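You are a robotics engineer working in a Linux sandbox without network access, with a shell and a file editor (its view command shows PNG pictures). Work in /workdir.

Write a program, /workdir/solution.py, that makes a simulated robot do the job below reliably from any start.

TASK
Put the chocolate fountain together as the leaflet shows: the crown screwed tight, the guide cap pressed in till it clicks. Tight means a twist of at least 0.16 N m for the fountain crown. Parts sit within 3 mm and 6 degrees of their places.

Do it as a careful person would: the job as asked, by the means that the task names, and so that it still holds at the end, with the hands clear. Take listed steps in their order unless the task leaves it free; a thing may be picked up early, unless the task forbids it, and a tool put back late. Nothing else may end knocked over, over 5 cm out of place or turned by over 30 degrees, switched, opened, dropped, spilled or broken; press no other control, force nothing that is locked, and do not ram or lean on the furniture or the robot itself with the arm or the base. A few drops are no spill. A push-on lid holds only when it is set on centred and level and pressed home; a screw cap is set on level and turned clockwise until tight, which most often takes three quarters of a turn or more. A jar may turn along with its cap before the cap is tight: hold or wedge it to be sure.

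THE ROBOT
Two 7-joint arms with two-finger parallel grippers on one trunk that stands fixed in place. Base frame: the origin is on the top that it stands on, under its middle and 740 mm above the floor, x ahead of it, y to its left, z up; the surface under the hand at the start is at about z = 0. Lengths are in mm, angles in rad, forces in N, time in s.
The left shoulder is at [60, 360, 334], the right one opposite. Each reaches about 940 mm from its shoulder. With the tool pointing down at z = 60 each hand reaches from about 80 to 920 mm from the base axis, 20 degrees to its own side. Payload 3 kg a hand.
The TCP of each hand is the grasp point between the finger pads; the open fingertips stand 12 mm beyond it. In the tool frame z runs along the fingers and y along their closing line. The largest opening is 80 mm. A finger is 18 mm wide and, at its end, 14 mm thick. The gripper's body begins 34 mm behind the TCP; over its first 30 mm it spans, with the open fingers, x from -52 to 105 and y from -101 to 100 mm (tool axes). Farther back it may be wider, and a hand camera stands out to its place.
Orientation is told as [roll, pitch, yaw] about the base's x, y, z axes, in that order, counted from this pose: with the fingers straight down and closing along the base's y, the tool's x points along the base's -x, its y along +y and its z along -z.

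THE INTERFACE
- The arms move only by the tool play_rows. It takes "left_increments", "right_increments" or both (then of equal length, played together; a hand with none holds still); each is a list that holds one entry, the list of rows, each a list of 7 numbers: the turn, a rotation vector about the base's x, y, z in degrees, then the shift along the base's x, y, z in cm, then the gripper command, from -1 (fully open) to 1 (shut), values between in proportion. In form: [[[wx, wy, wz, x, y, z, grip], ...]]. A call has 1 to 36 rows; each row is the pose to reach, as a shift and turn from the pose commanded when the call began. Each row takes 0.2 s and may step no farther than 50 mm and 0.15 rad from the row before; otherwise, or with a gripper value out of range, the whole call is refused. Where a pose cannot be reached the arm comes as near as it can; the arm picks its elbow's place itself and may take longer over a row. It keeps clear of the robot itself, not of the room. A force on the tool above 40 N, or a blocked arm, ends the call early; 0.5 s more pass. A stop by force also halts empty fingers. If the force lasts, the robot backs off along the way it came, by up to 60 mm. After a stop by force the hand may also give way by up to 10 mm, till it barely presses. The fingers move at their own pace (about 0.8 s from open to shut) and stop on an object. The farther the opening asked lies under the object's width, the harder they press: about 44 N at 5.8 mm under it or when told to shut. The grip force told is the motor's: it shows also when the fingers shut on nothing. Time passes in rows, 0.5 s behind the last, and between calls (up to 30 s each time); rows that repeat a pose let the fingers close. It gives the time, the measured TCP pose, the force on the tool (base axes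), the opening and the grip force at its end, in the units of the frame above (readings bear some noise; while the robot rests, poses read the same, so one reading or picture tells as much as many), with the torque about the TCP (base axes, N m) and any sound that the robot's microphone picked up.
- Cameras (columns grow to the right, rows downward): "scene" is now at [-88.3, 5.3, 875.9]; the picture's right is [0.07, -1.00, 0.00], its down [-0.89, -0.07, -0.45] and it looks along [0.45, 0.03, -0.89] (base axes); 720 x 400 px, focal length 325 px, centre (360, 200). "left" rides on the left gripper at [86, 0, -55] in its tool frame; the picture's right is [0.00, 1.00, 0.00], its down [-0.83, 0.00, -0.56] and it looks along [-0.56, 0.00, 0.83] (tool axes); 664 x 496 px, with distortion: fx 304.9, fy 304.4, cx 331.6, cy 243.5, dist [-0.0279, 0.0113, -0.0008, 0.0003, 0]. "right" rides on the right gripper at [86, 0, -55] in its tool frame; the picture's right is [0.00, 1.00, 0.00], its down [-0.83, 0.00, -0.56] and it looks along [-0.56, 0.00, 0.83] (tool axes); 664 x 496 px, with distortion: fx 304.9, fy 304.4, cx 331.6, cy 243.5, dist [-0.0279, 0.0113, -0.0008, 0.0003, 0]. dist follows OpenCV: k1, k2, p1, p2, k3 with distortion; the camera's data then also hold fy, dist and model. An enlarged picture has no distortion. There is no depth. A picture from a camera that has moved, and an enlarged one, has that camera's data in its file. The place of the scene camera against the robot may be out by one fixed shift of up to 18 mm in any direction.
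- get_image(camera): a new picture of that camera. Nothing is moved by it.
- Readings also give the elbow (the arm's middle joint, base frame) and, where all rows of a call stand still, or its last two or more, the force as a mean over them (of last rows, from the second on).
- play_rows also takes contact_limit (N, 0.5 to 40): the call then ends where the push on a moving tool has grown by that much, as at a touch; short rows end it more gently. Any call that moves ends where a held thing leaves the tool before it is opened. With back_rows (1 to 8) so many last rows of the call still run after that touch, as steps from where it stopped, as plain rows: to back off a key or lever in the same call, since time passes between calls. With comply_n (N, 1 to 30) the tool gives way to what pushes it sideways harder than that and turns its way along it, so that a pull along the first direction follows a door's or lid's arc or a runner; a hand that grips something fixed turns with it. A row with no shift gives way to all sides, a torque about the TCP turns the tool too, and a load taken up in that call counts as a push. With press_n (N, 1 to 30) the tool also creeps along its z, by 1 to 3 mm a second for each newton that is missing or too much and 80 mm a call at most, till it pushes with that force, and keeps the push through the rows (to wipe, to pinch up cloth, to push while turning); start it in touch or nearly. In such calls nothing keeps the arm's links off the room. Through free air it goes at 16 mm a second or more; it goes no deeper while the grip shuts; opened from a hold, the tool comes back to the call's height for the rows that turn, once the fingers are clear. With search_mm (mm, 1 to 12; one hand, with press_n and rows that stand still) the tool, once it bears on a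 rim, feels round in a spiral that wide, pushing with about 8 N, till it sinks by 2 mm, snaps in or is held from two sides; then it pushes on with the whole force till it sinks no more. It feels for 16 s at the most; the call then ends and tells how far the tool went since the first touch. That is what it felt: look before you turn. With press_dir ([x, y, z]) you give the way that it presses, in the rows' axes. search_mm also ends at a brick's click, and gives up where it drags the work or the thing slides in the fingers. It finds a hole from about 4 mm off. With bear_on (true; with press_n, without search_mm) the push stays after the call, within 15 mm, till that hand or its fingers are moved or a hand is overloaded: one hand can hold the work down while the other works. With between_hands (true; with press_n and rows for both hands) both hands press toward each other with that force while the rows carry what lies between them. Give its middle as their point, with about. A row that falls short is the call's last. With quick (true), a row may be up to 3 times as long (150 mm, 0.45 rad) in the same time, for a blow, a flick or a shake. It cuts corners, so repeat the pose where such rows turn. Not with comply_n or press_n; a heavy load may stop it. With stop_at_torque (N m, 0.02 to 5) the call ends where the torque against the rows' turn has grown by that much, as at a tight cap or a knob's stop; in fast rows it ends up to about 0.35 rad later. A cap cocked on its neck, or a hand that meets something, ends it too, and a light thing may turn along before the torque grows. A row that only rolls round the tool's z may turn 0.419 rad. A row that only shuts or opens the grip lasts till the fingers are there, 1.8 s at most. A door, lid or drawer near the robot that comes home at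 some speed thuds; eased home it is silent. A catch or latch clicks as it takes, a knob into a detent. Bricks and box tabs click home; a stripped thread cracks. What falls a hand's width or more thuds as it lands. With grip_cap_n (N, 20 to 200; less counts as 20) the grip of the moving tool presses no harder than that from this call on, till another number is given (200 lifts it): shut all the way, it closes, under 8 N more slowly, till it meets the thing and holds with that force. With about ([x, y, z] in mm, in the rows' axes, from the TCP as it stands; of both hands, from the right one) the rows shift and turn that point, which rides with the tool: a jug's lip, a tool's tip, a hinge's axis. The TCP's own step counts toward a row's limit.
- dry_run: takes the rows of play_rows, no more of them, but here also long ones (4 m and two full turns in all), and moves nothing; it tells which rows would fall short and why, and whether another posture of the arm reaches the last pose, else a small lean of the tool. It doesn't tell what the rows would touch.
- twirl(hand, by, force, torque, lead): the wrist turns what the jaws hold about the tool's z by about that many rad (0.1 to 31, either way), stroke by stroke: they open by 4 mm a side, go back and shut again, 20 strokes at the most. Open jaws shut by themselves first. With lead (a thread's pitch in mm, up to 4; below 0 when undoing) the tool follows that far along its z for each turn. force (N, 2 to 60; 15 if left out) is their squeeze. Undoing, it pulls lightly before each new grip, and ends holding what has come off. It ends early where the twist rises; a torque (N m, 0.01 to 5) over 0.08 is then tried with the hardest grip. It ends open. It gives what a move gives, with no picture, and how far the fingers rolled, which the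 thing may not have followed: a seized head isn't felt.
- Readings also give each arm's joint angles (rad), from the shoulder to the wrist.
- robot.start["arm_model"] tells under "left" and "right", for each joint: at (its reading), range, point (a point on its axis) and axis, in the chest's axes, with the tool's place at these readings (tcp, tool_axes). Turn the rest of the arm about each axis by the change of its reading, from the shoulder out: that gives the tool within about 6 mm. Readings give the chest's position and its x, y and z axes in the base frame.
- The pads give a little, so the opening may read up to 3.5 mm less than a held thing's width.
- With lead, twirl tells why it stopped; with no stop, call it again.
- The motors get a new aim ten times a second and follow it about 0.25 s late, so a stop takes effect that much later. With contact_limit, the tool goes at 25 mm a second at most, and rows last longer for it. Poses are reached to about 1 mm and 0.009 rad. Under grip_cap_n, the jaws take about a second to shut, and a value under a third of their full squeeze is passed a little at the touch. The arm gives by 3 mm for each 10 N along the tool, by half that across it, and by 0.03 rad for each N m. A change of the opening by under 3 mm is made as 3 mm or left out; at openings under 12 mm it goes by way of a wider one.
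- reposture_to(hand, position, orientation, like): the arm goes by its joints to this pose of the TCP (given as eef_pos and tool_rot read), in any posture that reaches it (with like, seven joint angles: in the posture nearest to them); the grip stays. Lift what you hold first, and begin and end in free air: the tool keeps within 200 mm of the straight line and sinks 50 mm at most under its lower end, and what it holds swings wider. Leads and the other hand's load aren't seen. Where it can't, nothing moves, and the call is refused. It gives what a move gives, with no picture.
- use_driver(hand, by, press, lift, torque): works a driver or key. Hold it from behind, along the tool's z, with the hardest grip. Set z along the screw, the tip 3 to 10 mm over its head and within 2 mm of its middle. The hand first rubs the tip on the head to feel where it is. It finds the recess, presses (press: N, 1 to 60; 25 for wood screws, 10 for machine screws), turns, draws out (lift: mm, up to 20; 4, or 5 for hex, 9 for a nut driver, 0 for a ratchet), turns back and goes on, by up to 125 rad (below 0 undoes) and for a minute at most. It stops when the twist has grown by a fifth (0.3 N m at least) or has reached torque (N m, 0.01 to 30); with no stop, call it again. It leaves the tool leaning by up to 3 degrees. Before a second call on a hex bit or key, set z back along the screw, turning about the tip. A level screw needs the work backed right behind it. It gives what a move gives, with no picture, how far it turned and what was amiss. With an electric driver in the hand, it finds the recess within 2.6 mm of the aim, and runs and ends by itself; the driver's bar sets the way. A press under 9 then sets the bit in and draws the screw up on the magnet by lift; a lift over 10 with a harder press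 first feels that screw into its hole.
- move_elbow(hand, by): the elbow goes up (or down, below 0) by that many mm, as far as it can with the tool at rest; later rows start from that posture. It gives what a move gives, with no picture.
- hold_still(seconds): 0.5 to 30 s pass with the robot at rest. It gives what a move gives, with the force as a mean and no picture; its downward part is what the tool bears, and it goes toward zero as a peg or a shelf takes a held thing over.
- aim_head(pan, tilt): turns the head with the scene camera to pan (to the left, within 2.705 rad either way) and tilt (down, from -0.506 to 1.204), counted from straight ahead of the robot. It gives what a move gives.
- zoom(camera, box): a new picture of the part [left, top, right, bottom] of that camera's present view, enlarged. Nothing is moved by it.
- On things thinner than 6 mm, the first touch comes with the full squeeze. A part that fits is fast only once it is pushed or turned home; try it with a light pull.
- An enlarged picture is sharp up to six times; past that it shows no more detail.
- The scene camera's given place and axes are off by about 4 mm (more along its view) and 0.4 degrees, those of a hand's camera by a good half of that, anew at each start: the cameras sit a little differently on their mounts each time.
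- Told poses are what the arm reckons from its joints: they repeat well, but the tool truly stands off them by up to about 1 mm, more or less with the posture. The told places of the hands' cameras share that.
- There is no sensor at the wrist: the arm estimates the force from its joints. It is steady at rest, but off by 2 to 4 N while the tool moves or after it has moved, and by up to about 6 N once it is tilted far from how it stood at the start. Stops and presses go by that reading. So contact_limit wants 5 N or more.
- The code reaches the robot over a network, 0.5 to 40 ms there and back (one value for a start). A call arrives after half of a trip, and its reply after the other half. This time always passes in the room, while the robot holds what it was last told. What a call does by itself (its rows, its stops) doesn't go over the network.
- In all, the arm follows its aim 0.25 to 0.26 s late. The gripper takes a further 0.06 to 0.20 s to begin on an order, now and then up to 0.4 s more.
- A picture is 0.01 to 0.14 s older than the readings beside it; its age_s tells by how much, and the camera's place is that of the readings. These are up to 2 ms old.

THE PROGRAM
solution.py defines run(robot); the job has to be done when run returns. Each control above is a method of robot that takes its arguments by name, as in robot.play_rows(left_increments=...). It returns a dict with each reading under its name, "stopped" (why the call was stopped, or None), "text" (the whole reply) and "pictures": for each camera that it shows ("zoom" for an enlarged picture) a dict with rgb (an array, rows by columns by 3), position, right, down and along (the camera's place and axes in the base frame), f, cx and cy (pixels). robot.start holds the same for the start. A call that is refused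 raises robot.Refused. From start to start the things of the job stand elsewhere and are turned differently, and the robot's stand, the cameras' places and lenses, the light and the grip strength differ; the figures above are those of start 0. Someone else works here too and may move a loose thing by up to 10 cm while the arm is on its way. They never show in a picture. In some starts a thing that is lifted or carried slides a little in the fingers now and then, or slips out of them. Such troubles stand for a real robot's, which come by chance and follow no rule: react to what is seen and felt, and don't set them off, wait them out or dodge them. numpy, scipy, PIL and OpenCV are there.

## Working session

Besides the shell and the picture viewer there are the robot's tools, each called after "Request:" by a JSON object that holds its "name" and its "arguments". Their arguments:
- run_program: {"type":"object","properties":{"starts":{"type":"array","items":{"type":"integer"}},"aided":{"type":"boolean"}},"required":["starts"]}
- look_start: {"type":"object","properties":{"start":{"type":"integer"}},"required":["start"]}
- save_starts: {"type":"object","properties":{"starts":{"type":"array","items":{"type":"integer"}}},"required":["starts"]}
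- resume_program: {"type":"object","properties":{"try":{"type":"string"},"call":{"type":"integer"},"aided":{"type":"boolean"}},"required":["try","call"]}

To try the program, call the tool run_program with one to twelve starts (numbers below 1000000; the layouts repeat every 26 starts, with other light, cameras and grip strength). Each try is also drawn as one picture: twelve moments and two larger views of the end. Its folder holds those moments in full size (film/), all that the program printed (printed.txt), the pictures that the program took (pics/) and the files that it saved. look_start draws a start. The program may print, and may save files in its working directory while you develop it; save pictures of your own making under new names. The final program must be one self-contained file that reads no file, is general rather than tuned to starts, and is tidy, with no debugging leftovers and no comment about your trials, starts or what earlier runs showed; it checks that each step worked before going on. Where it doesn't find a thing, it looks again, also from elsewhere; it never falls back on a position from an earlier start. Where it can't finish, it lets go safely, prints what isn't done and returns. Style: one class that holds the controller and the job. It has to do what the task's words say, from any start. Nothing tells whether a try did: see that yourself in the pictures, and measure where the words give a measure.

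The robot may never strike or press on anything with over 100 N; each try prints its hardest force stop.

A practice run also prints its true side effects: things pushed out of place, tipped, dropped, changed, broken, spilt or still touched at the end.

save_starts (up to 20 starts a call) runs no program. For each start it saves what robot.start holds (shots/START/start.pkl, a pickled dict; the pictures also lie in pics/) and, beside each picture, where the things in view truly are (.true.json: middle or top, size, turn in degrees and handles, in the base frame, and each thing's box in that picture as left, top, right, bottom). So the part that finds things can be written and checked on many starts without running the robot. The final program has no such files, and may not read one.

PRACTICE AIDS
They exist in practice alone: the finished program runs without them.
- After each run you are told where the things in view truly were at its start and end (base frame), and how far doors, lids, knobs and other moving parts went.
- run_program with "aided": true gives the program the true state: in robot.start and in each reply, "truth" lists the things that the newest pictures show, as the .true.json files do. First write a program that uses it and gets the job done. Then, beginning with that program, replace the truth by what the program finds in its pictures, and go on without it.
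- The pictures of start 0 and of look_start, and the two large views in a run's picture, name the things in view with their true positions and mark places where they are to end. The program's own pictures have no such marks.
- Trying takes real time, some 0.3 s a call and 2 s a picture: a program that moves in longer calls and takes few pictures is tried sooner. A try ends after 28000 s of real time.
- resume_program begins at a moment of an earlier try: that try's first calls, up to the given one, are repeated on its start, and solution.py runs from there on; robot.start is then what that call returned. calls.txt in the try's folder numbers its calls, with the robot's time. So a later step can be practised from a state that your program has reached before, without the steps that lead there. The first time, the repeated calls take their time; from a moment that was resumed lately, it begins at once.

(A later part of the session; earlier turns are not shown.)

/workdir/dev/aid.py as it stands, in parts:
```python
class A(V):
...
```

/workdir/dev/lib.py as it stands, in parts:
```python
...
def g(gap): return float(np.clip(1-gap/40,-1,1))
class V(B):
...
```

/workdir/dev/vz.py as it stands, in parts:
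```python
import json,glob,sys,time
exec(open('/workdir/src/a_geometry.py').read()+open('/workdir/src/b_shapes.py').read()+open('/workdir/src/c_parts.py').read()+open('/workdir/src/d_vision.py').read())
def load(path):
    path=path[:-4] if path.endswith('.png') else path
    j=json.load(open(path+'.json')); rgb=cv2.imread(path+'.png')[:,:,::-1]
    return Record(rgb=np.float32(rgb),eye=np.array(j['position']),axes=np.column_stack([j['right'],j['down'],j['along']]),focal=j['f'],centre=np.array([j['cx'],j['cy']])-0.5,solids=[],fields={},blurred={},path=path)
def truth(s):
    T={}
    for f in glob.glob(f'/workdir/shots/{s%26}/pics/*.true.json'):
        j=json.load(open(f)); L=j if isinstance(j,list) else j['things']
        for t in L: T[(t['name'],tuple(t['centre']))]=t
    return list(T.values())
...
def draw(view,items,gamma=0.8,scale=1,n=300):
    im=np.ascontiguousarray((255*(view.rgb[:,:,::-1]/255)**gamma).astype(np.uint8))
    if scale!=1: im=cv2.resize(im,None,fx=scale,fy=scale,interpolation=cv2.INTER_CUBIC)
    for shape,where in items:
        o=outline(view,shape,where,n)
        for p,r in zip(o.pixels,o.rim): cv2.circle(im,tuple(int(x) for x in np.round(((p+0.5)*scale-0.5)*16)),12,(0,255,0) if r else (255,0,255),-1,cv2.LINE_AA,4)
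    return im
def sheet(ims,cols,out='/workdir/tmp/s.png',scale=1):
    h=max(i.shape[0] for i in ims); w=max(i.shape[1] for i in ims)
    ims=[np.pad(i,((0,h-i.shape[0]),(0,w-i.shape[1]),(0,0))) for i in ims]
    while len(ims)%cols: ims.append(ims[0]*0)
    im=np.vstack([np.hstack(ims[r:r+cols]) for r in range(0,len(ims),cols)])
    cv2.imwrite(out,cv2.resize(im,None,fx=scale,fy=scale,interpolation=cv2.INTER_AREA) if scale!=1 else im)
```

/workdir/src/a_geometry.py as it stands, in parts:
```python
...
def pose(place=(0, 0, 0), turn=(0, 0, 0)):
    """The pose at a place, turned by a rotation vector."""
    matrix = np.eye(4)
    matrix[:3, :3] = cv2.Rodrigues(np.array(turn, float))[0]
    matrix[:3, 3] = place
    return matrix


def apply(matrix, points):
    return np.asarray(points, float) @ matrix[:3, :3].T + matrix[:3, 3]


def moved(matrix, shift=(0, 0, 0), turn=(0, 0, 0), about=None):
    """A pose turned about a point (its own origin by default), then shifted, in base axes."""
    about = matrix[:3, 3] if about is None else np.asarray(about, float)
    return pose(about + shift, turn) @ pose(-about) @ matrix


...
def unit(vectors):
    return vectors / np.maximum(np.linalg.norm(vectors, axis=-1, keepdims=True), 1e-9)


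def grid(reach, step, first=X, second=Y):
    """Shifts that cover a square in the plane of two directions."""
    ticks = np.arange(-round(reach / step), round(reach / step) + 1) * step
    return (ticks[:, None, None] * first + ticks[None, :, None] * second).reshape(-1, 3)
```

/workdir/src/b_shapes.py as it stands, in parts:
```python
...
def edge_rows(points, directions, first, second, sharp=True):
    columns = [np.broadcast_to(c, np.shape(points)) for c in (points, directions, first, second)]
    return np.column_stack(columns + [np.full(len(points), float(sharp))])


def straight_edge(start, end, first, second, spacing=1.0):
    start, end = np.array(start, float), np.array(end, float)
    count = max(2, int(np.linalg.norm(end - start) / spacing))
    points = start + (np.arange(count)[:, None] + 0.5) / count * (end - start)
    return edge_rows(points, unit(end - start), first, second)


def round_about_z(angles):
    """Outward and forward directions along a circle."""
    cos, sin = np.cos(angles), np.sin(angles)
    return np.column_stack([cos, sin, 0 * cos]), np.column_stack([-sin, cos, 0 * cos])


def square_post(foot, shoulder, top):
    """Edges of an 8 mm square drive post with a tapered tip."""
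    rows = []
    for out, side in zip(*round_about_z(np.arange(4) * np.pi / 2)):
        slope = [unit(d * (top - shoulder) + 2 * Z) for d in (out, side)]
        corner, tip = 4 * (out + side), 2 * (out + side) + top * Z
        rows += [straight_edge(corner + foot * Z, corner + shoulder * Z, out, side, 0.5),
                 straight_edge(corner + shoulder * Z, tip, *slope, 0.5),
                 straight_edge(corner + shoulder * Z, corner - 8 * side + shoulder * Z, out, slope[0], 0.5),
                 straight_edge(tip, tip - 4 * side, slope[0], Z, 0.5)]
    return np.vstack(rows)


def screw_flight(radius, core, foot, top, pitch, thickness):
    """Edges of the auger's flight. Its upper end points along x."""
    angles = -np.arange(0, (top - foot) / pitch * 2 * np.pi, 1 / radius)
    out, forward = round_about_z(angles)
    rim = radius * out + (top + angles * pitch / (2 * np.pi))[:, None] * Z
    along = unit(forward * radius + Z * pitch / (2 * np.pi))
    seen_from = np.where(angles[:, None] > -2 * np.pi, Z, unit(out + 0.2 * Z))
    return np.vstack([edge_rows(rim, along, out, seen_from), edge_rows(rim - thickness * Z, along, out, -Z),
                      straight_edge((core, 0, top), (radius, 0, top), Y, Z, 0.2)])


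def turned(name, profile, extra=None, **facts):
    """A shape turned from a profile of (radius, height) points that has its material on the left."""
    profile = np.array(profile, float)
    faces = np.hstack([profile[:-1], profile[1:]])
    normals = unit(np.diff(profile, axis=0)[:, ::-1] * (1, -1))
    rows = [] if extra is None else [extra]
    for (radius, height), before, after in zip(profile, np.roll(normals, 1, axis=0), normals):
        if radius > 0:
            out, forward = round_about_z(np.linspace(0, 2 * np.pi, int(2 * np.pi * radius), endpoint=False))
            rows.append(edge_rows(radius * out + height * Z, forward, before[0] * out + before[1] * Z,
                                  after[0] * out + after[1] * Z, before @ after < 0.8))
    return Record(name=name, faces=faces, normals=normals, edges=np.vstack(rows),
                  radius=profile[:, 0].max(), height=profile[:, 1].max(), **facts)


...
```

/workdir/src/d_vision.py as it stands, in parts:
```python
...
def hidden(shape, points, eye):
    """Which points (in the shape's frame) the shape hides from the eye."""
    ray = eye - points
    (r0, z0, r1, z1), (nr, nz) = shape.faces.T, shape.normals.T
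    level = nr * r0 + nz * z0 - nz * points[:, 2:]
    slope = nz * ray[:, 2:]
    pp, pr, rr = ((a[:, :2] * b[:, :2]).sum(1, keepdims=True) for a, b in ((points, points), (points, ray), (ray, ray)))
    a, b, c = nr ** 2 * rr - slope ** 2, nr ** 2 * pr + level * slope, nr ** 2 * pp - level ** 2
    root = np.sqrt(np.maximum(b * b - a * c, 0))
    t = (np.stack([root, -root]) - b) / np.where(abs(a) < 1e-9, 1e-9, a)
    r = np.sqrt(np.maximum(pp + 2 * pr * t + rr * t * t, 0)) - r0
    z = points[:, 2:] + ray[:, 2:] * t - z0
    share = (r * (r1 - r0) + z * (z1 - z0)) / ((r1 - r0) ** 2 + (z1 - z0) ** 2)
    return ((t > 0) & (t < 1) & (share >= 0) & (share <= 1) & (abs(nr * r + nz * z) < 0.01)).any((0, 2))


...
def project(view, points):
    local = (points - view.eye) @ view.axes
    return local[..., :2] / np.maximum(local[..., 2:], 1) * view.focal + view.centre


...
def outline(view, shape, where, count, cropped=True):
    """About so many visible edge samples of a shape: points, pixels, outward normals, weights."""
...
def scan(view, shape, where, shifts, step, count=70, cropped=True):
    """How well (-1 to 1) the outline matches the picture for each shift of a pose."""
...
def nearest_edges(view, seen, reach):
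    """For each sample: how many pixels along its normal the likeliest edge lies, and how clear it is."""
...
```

View /workdir/tmp/s.png

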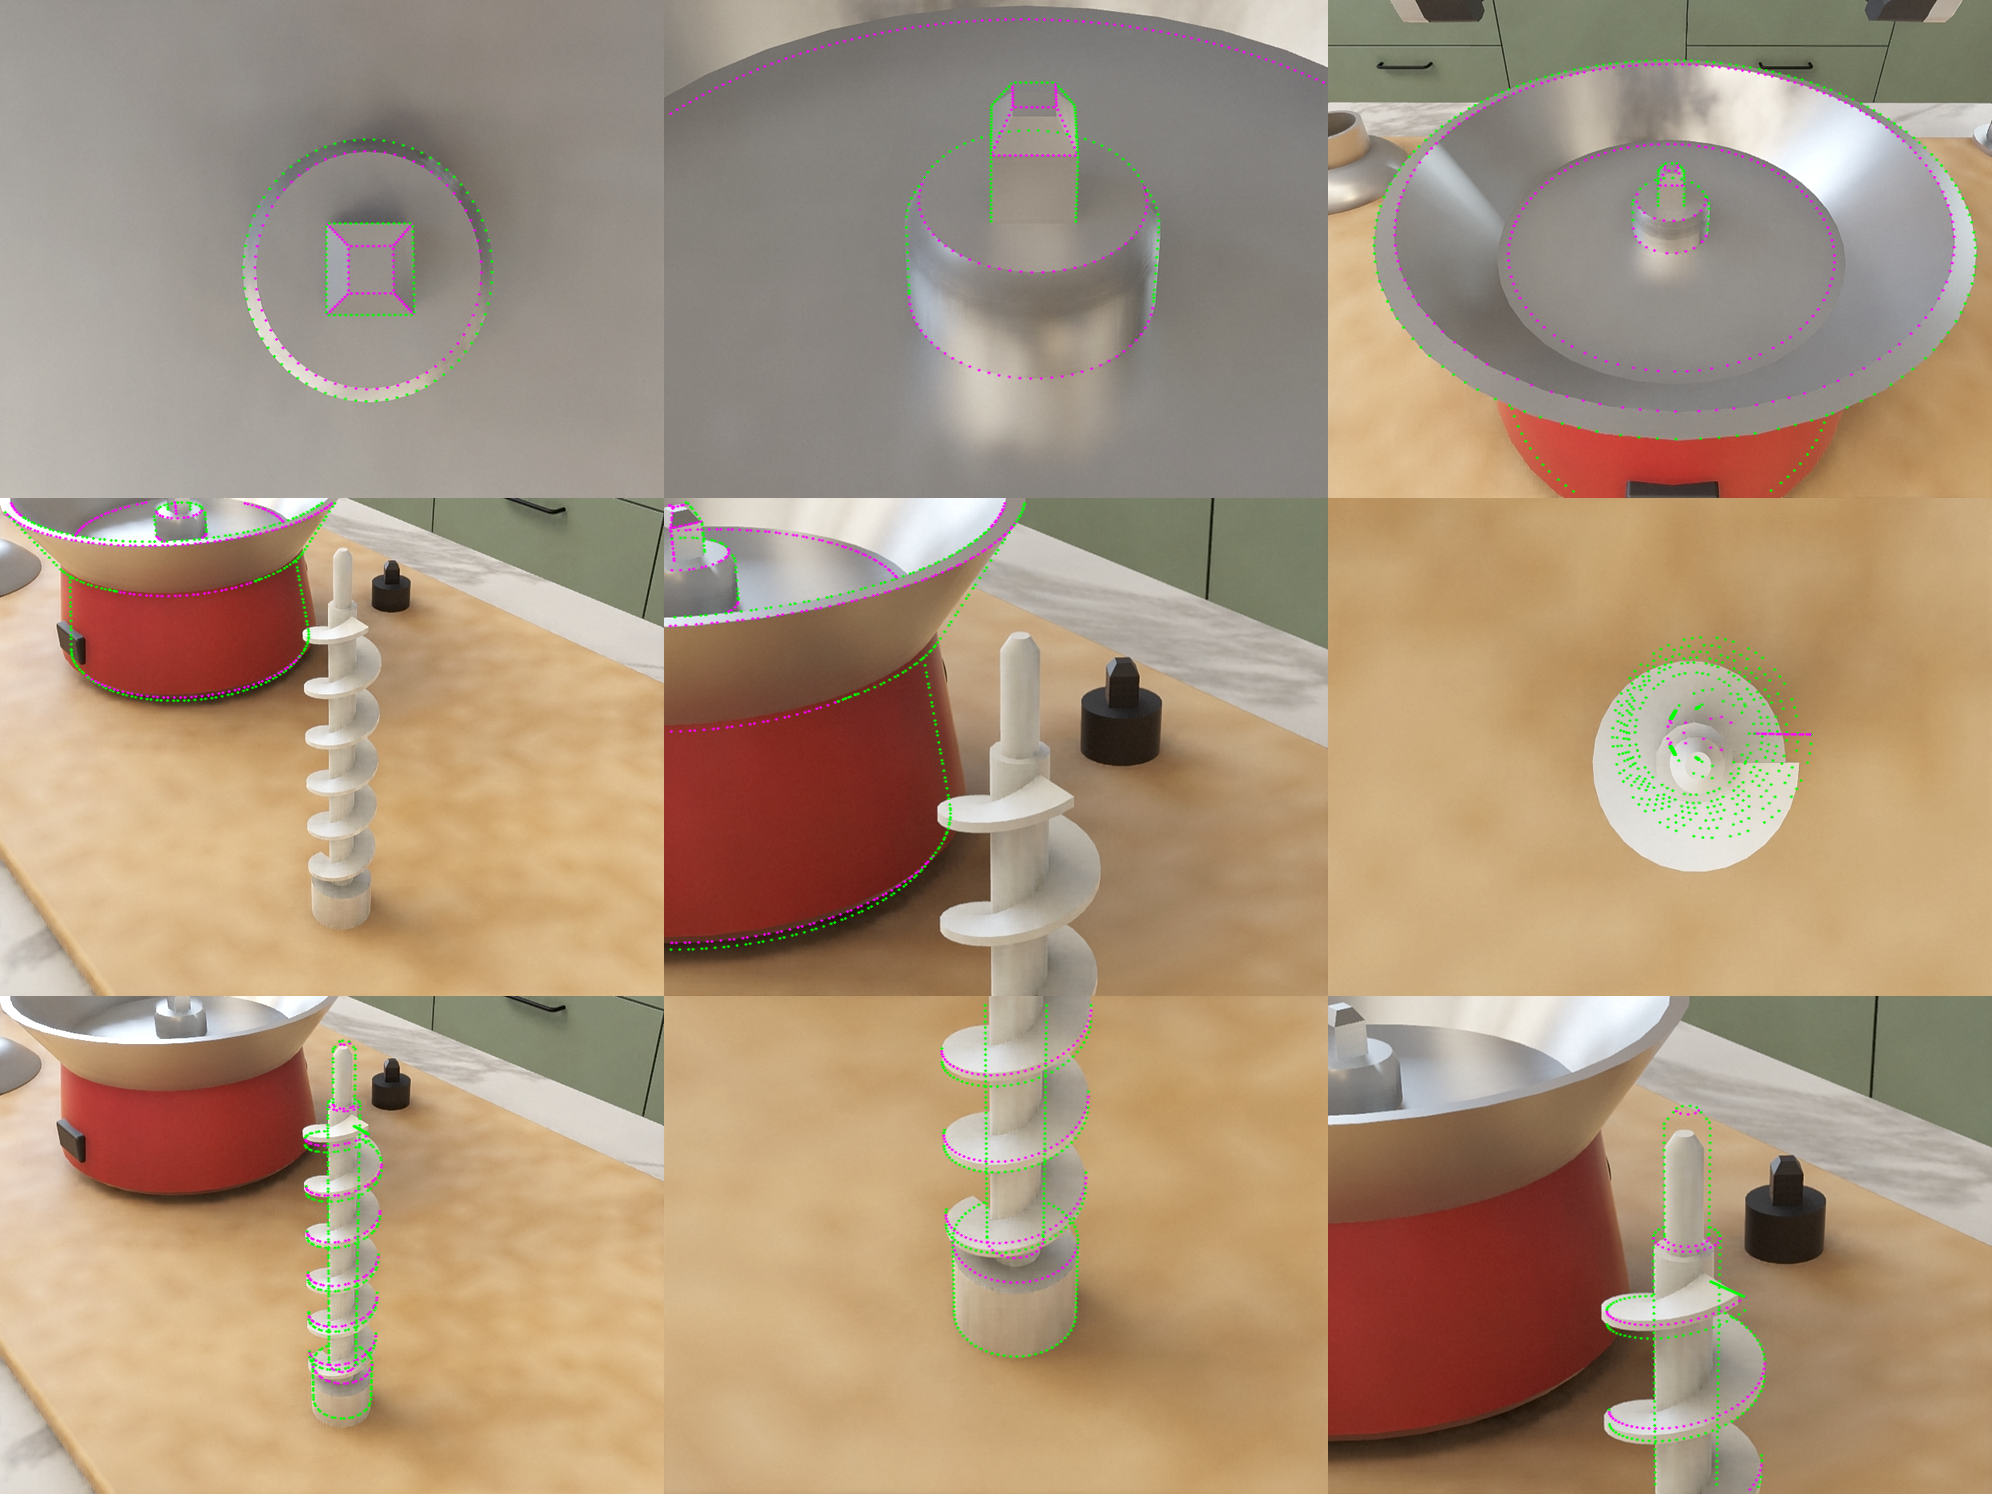

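```bash
cd /workdir; python3 - <<'EOF'
import re
p='src/b_shapes.py'; s=open(p).read()
a=s.index('def screw_flight'); b=s.index('def turned')
s=s[:a]+'''def screw_flight(radius, core, foot, top, pitch, thickness):
    """Edges of the auger's flight. Its upper end points along x."""
    angles = -np.arange(0, (top - foot) / pitch * 2 * np.pi, 1 / radius)
    out, forward = round_about_z(angles)
    rim = radius * out + (top + angles * pitch / (2 * np.pi))[:, None] * Z
    along = unit(forward * radius + Z * pitch / (2 * np.pi))
    up = np.cross(out, along)
    return np.vstack([edge_rows(rim, along, out, up), edge_rows(rim - thickness * Z, along, out, -up),
                      straight_edge((core, 0, top), (radius, 0, top), Y, Z, 0.2)])


'''+s[b:]
s=s.replace('def turned(name, profile, extra=None, **facts):','def turned(name, profile, extra=None, flight=None, **facts):').replace('edges=np.vstack(rows),\n','edges=np.vstack(rows), flight=flight,\n')
s=s.replace('''def square_post(foot, shoulder, top):''','''def square_post(foot, shoulder, top, tip=2.2):''').replace('''unit(d * (top - shoulder) + 2 * Z)''','''unit(d * (top - shoulder) + (4 - tip) * Z)''').replace('''corner, tip = 4 * (out + side), 2 * (out + side) + top * Z''','''corner, peak = 4 * (out + side), tip * (out + side) + top * Z''').replace('straight_edge(corner + shoulder * Z, tip, *slope','straight_edge(corner + shoulder * Z, peak, *slope').replace('straight_edge(tip, tip - 4 * side','straight_edge(peak, peak - 2 * tip * side')
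open(p,'w').write(s)
p='src/d_vision.py'; s=open(p).read()
s=s.replace('''    return ((t > 0) & (t < 1) & (share >= 0) & (share <= 1) & (abs(nr * r + nz * z) < 0.01)).any((0, 2))
''','''    behind = ((t > 0) & (t < 1) & (share >= 0) & (share <= 1) & (abs(nr * r + nz * z) < 0.01)).any((0, 2))
    if shape.flight:
        radius, _, foot, top, pitch, thickness = shape.flight
        x, y, z = (points + unit(ray) * np.arange(1, 40, 1.2)[:, None, None]).T
        under = (top - z + np.arctan2(y, x) * pitch / (2 * np.pi)) % pitch
        behind |= ((np.hypot(x, y) < radius) & (under < thickness) & (z + under > foot) & (z + under < top)).any(1)
    return behind
''')
open(p,'w').write(s)
EOF
cat > dev/ba.py <<'EOF'
exec(open('/workdir/dev/vz.py').read())
from scipy.spatial import cKDTree
def tierf(p,R):
    return turned('t',[(R,0),(p['r1'],p['z1']),(p['r2'],p['z2']),(p['ro'],p['zn']),(p['ro'],35),(p['ri'],35),(p['ri'],p['zi']),(R-3,0),(R,0)],creases=0.8)
def aug(p):
    fl=(p['rf'],p['rc'],p['f0'],p['f1'],p['pitch'],p['th'])
    return turned('a',[(0,0),(p['rh'],0),(p['rh'],p['zh']),(p['rc'],p['zh']),(p['rc'],p['zc']),(p['rp'],p['zc']),(p['rp'],p['zp']),(p['rt'],130),(0,130)],screw_flight(*fl),fl,creases=0.5)
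M={
'base':(lambda p: turned('b',[(0,0),(p['r0'],0),(p['r0'],3),(p['r1'],3),(p['r2'],p['z2']),(p['r3'],p['z2']),(p['R'],86),(p['Ri'],86),(p['rf'],p['zf']),(p['rb'],p['zf']),(p['rb'],p['zb']),(p['rt'],p['zt']),(0,p['zt'])],square_post(p['zt'],p['zs'],p['zp'],p['tip']),creases=.8),
   dict(r0=63,r1=66,r2=60,z2=56,r3=60,R=80.4,Ri=76,rf=55,zf=60,rb=12.3,zb=69.5,rt=11,zt=72,zs=80,zp=84,tip=2.3)),
'coupling':(lambda p: turned('c',[(0,0),(p['r'],0),(p['r'],p['z']),(0,p['z'])],square_post(p['z'],p['zs'],p['zp'],p['tip']),creases=.6),dict(r=11,z=14,zs=22,zp=26,tip=2.3)),
'auger':(aug,dict(rf=11,rc=4,f0=18,f1=108,pitch=16,th=2,rh=10,zh=15,zc=113,rp=2.6,zp=127.5,rt=1.3)),
'tube':(lambda p: turned('t',[(p['ri'],0),(p['rf'],0),(p['rf'],p['zf']),(p['rc'],p['zf']),(p['rc'],p['zc']),(p['r'],p['zc']),(p['r'],p['zs']),(p['rt'],p['H']),(p['ri'],p['H']),(p['ri'],0)],creases=.8),dict(ri=13,rf=25,zf=4,rc=17.5,zc=44,r=15,zs=144,rt=14,H=148)),
'spacer':(lambda p: turned('s',[(p['rc'],0),(p['r'],0),(p['r'],p['H']),(p['rc'],p['H']),(p['ri'],p['H']-2),(p['ri'],2),(p['rc'],0)],creases=.6),dict(rc=16.5,r=19,H=20,ri=15.5)),
'large':(lambda p: tierf(p,p['R']),dict(R=58,r1=50,z1=6.5,r2=36,z2=13,ro=18,zn=17,ri=15.5,zi=17)),
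'middle':(lambda p: tierf(p,p['R']),dict(R=47,r1=41,z1=6.5,r2=31,z2=13,ro=18,zn=17,ri=15.5,zi=17)),
'small':(lambda p: tierf(p,p['R']),dict(R=36,r1=32.5,z1=6.5,r2=26,z2=13,ro=18,zn=17,ri=15.5,zi=17)),
'crown':(lambda p: turned('c',[(16,0),(p['r'],0),(p['r'],p['zf']),(p['R'],p['H']),(p['Ri'],p['H']),(p['ra'],p['za']),(p['rb'],p['za']),(p['rc'],p['za']-2),(p['rc'],9),(16,9),(16,0)],creases=.8),dict(r=19,zf=18,R=25,H=26,Ri=22.5,ra=17,za=18,rb=13.7,rc=12.5)),
'cap':(lambda p: turned('c',[(0,0),(p['r0'],0),(p['r1'],p['z1']),(p['r1'],p['z2']),(p['R'],p['z2']),(p['R'],p['z3']),(p['rk'],p['z3']),(p['rk'],p['z4']),(p['rt'],p['H']),(0,p['H'])],creases=.6),dict(r0=11,r1=12.3,z1=2,z2=6,R=15,z3=9,rk=9,z4=27,rt=7,H=29)),
}
def camview(v,mount,jit):
    w=Record(**vars(v)); A=v.axes
    w.eye=v.eye+A@mount[:3]+jit[:3]; w.axes=pose(turn=jit[3:]*1e-2)[:3,:3]@A@pose(turn=mount[3:]*1e-2)[:3,:3]
    return w
def solve(objs,obs,cams,params,widths,fixed=()):
    # objs: id->(kind,pose0); obs: list of (obj id, view, cam key)
    x={}; sig={}
    for k in params:
        for n,v in params[k].items(): x['p',k,n]=np.array([float(v)]); sig['p',k,n]=np.array([1e-3 if (k,n) in fixed else 1.5])
    for o in objs: x['o',o]=np.zeros(3); sig['o',o]=np.array([.6,.6,5.])
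    for c in cams: x['c',c]=np.array(cams[c],float); sig['c',c]=np.array([3,3,3,.4,.4,.4])
    key=lambda v: tuple(np.round(v.eye))
    for o,v,c in obs: x['j',key(v)]=np.zeros(6); sig['j',key(v)]=np.array([.4,.4,.4,.05,.05,.05])
    x0={k:v.copy() for k,v in x.items()}; off={}; n=0
    for k in x: off[k]=n; n+=len(x[k])
    def build(k): return M[k][0]({m:x['p',k,m][0] for m in params[k]})
    def state(o,v,c,sh):
        k,P=objs[o]; d=x['o',o]; return camview(v,x['c',c],x['j',key(v)]),sh,moved(P,(d[0],d[1],0),Z*d[2]*1e-2)
    for w in widths:
        H=np.zeros((n,n)); g=np.zeros(n); rep=[]
        for k in x:
            s=slice(off[k],off[k]+len(x[k])); H[s,s]+=np.diag(sig[k]**-2.); g[s]+=(x0[k]-x[k])*sig[k]**-2.
        shapes={k:build(k) for k in params}; pert={}
        for k in x:
            if k[0]=='p': x[k][0]+=.03; pert[k]=build(k[1]); x[k][0]-=.03
        for o,v,c in obs:
            kind=objs[o][0]; V,sh,P=state(o,v,c,shapes[kind]); s=outline(V,sh,P,200)
            if len(s.points)<10: continue
            px=np.median(np.linalg.norm(s.points-V.eye,axis=1))/V.focal
            e,cl=nearest_edges(V,s,max(2,1.5*w/px)); e=e*px; sp=max(.5*w,.6*px)
            wt=cl/(1+(e/sp)**2)**2/sp**2*0.3
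            def disp(V,sh,P):
                d=outline(V,sh,P,3000); t=cKDTree(np.hstack([d.points,d.normals*.5])); dist,i=t.query(np.hstack([s.points,s.normals*.5]))
                return ((d.pixels[i]-s.pixels)*unit(d.normals[i]+s.normals)).sum(1)*px,dist
            cols=[];idx=[]
            for k in x:
                if k[0]=='p' and k[1]==kind:
                    d,dist=disp(V,pert[k],P); d=d/.03; d[(abs(d)>8)|(dist>1.2)]=0; cols.append(d); idx.append(off[k])
                elif k in(('o',o),('c',c),('j',key(v))):
                    for j in range(len(x[k])):
                        x[k][j]+=.01; V2,_,P2=state(o,v,c,sh); x[k][j]-=.01
                        cols.append(((project(V2,apply(P2@np.linalg.inv(P),s.points))-s.pixels)*s.normals).sum(1)*px/.01); idx.append(off[k]+j)
            J=np.array(cols).T; H[np.ix_(idx,idx)]+=J.T@(J*wt[:,None]); g[idx]+=J.T@(e*wt)
            rep.append('%s:%.2f'%(kind[:3],np.mean(cl*(abs(e)<.25))))
        C=np.linalg.inv(H); dx=C@g
        for k in x: x[k]=x[k]+dx[off[k]:off[k]+len(x[k])]
    print(' '.join(rep))
    for k in params: print(k,' '.join('%s=%.2f(%.2f)'%(m,x['p',k,m][0],np.sqrt(C[off['p',k,m],off['p',k,m]])) for m in params[k]))
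    for c in cams: print(c,np.round(x['c',c],2))
    shapes={k:build(k) for k in params}
    return [state(o,v,c,shapes[objs[o][0]]) for o,v,c in obs],{k:{m:x['p',k,m][0] for m in params[k]} for k in params},{c:x['c',c] for c in cams}
EOF
cat > dev/t2.py <<'EOF'
exec(open('/workdir/dev/ba.py').read())
import pickle
T=truth(20); D='/workdir/runs/005_start20/pics/%03d_zoom'
sets={'base':[5,29,30,40,42,81],'coupling':[10,35,42],'auger':[15,40,41,42],'tube':[20,47,48,49],'spacer':[24,54],'large':[62,76],'middle':[81],'small':[86],'crown':[67,91],'cap':[71,96]}
objs={};obs=[]
for n in sets:
    t=[t for t in T if n in t['name']][0]; objs[n]=(n,pose([*t['centre'][:2],12],Z*np.radians(t['yaw']+(180 if n=='auger' else 0))))
    obs+=[(n,load(D%k),'R' if k<60 else 'L') for k in sets[n]]
params={k:dict(M[k][1]) for k in M}
cams={'R':[3.2,1.8,1.2,0,0,0],'L':[0]*6}
# left camera start value
v=load(D%67); s=grid(6,.3); sc=scan(v,M['crown'][0](params['crown']),objs['crown'][1],s,.3); cams['L'][:3]=-s[sc.argmax()]@v.axes; print(cams)
st,params,cams=solve(objs,obs,cams,params,[2,1.5,1,.7,.5,.4,.3,.25])
st,params,cams=solve(objs,obs,cams,params,[1,.7,.5,.4,.3,.25,.2])
pickle.dump((params,cams),open('/workdir/tmp/ba.pkl','wb'))
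ims=[draw(V,[(sh,P)],0.7)[::-1,::-1] for V,sh,P in st]
sheet(ims[:9],3); sheet(ims[9:18],3,'/workdir/tmp/s2.png'); sheet(ims[18:],3,'/workdir/tmp/s3.png')
EOF
time python3 dev/t2.py
```

```text
{'R': [3.2, 1.8, 1.2, 0, 0, 0], 'L': [np.float64(-2.08272), np.float64(-2.59464), np.float64(-0.7952699999999999), 0, 0, 0]}
bas:0.91 bas:0.89 bas:0.87 bas:0.57 bas:0.79 bas:0.41 cou:0.88 cou:0.91 cou:0.89 aug:0.96 aug:0.51 aug:0.70 aug:0.45 tub:0.96 tub:0.79 tub:0.75 tub:0.96 spa:0.94 spa:0.90 lar:0.96 lar:0.84 mid:0.69 sma:0.57 cro:0.96 cro:0.42 cap:0.88 cap:0.88
base r0=63.72(0.13) r1=65.87(0.11) r2=58.56(0.19) z2=56.06(0.16) r3=59.28(0.22) R=80.15(0.09) Ri=75.59(0.09) rf=54.83(0.08) zf=60.13(0.07) rb=12.42(0.03) zb=69.00(0.25) rt=10.93(0.03) zt=71.94(0.07) zs=79.92(0.07) zp=82.92(0.07) tip=2.00(0.03)
coupling r=10.90(0.03) z=13.92(0.06) zs=22.88(0.07) zp=25.89(0.07) tip=2.01(0.03)
auger rf=11.07(0.03) rc=3.95(0.02) f0=18.00(1.50) f1=107.89(0.11) pitch=16.21(0.03) th=1.57(0.08) rh=9.97(0.05) zh=14.54(0.17) zc=111.75(0.17) rp=2.53(0.03) zp=128.03(0.29) rt=1.19(0.09)
tube ri=12.88(0.05) rf=24.87(0.06) zf=4.03(0.08) rc=17.94(0.05) zc=43.25(0.14) r=14.94(0.03) zs=144.33(0.40) rt=14.02(0.05) H=147.57(0.25)
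spacer rc=16.27(0.04) r=18.89(0.04) H=19.92(0.07) ri=15.26(0.04)
large R=58.24(0.08) r1=50.00(1.50) z1=6.50(1.50) r2=36.00(1.50) z2=13.00(1.50) ro=18.00(0.04) zn=16.83(0.20) ri=15.33(0.04) zi=18.24(0.17)
middle R=46.88(0.09) r1=40.44(0.71) z1=6.30(0.58) r2=31.08(1.13) z2=12.44(0.69) ro=17.64(0.08) zn=15.81(0.09) ri=15.60(0.13) zi=17.00(1.50)
small R=36.25(0.13) r1=32.19(0.65) z1=6.31(0.78) r2=25.84(0.56) z2=13.03(0.42) ro=17.62(0.07) zn=15.91(0.09) ri=15.66(0.15) zi=17.00(1.50)
crown r=19.50(0.11) zf=17.79(0.47) R=24.81(0.08) H=26.86(0.14) Ri=22.25(0.07) ra=16.95(0.06) za=19.47(0.15) rb=13.14(0.06) rc=12.40(0.06)
cap r0=10.79(0.28) r1=12.16(0.41) z1=2.37(0.92) z2=6.05(0.19) R=14.96(0.04) z3=8.99(0.18) rk=8.99(0.03) z4=26.99(0.19) rt=6.98(0.04) H=28.98(0.19)
R [ 2.7   1.29  2.16  0.1   0.11 -0.  ]
L [-1.51 -1.88 -2.62 -0.03 -0.1  -0.09]
bas:0.91 bas:0.89 bas:0.86 bas:0.53 bas:0.78 bas:0.29 cou:0.88 cou:0.91 cou:0.89 aug:0.96 aug:0.54 aug:0.74 aug:0.50 tub:0.96 tub:0.79 tub:0.79 tub:0.97 spa:0.94 spa:0.90 lar:0.96 lar:0.77 mid:0.54 sma:0.59 cro:0.96 cro:0.48 cap:0.88 cap:0.88
base r0=63.88(0.14) r1=65.99(0.10) r2=58.52(0.17) z2=56.03(0.15) r3=59.34(0.20) R=80.23(0.09) Ri=75.67(0.09) rf=54.88(0.08) zf=60.10(0.07) rb=12.44(0.03) zb=68.97(0.21) rt=10.94(0.03) zt=71.92(0.06) zs=79.91(0.06) zp=82.91(0.06) tip=2.01(0.02)
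coupling r=10.91(0.02) z=13.93(0.06) zs=22.89(0.07) zp=25.90(0.07) tip=2.01(0.03)
auger rf=11.10(0.03) rc=3.96(0.02) f0=18.00(1.50) f1=107.94(0.08) pitch=16.32(0.02) th=1.46(0.07) rh=9.99(0.04) zh=14.12(0.11) zc=111.50(0.16) rp=2.54(0.03) zp=127.95(0.23) rt=1.17(0.07)
tube ri=12.89(0.04) rf=24.90(0.05) zf=4.01(0.06) rc=17.94(0.04) zc=42.47(0.11) r=14.94(0.03) zs=144.49(0.36) rt=14.04(0.05) H=147.65(0.24)
spacer rc=16.29(0.04) r=18.91(0.04) H=19.94(0.06) ri=15.28(0.04)
large R=58.42(0.08) r1=50.00(1.50) z1=6.50(1.50) r2=36.00(1.50) z2=13.00(1.50) ro=18.04(0.04) zn=16.83(1.50) ri=15.36(0.03) zi=18.56(0.19)
middle R=47.10(0.12) r1=40.76(0.61) z1=6.69(0.54) r2=31.44(1.16) z2=12.93(0.72) ro=17.55(0.06) zn=16.21(0.10) ri=16.00(0.14) zi=17.00(1.50)
small R=36.45(0.12) r1=32.23(0.68) z1=6.56(0.83) r2=26.03(0.44) z2=13.23(0.34) ro=17.67(0.07) zn=16.17(0.08) ri=16.27(0.12) zi=17.00(1.50)
crown r=19.90(0.08) zf=17.38(0.29) R=24.89(0.08) H=27.16(0.10) Ri=22.32(0.07) ra=17.02(0.06) za=19.63(0.12) rb=13.18(0.06) rc=12.47(0.05)
cap r0=10.75(0.17) r1=11.84(0.29) z1=2.11(0.90) z2=6.12(0.11) R=15.02(0.04) z3=9.09(0.11) rk=9.03(0.03) z4=27.15(0.12) rt=7.01(0.03) H=29.15(0.11)
R [ 2.81  1.25  1.92  0.1   0.13 -0.02]
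L [-1.62 -1.91 -3.47 -0.14 -0.06 -0.15]<string>:166: RuntimeWarning: invalid value encountered in divide

real	0m11.036s
user	0m12.263s
sys	0m0.519s
```

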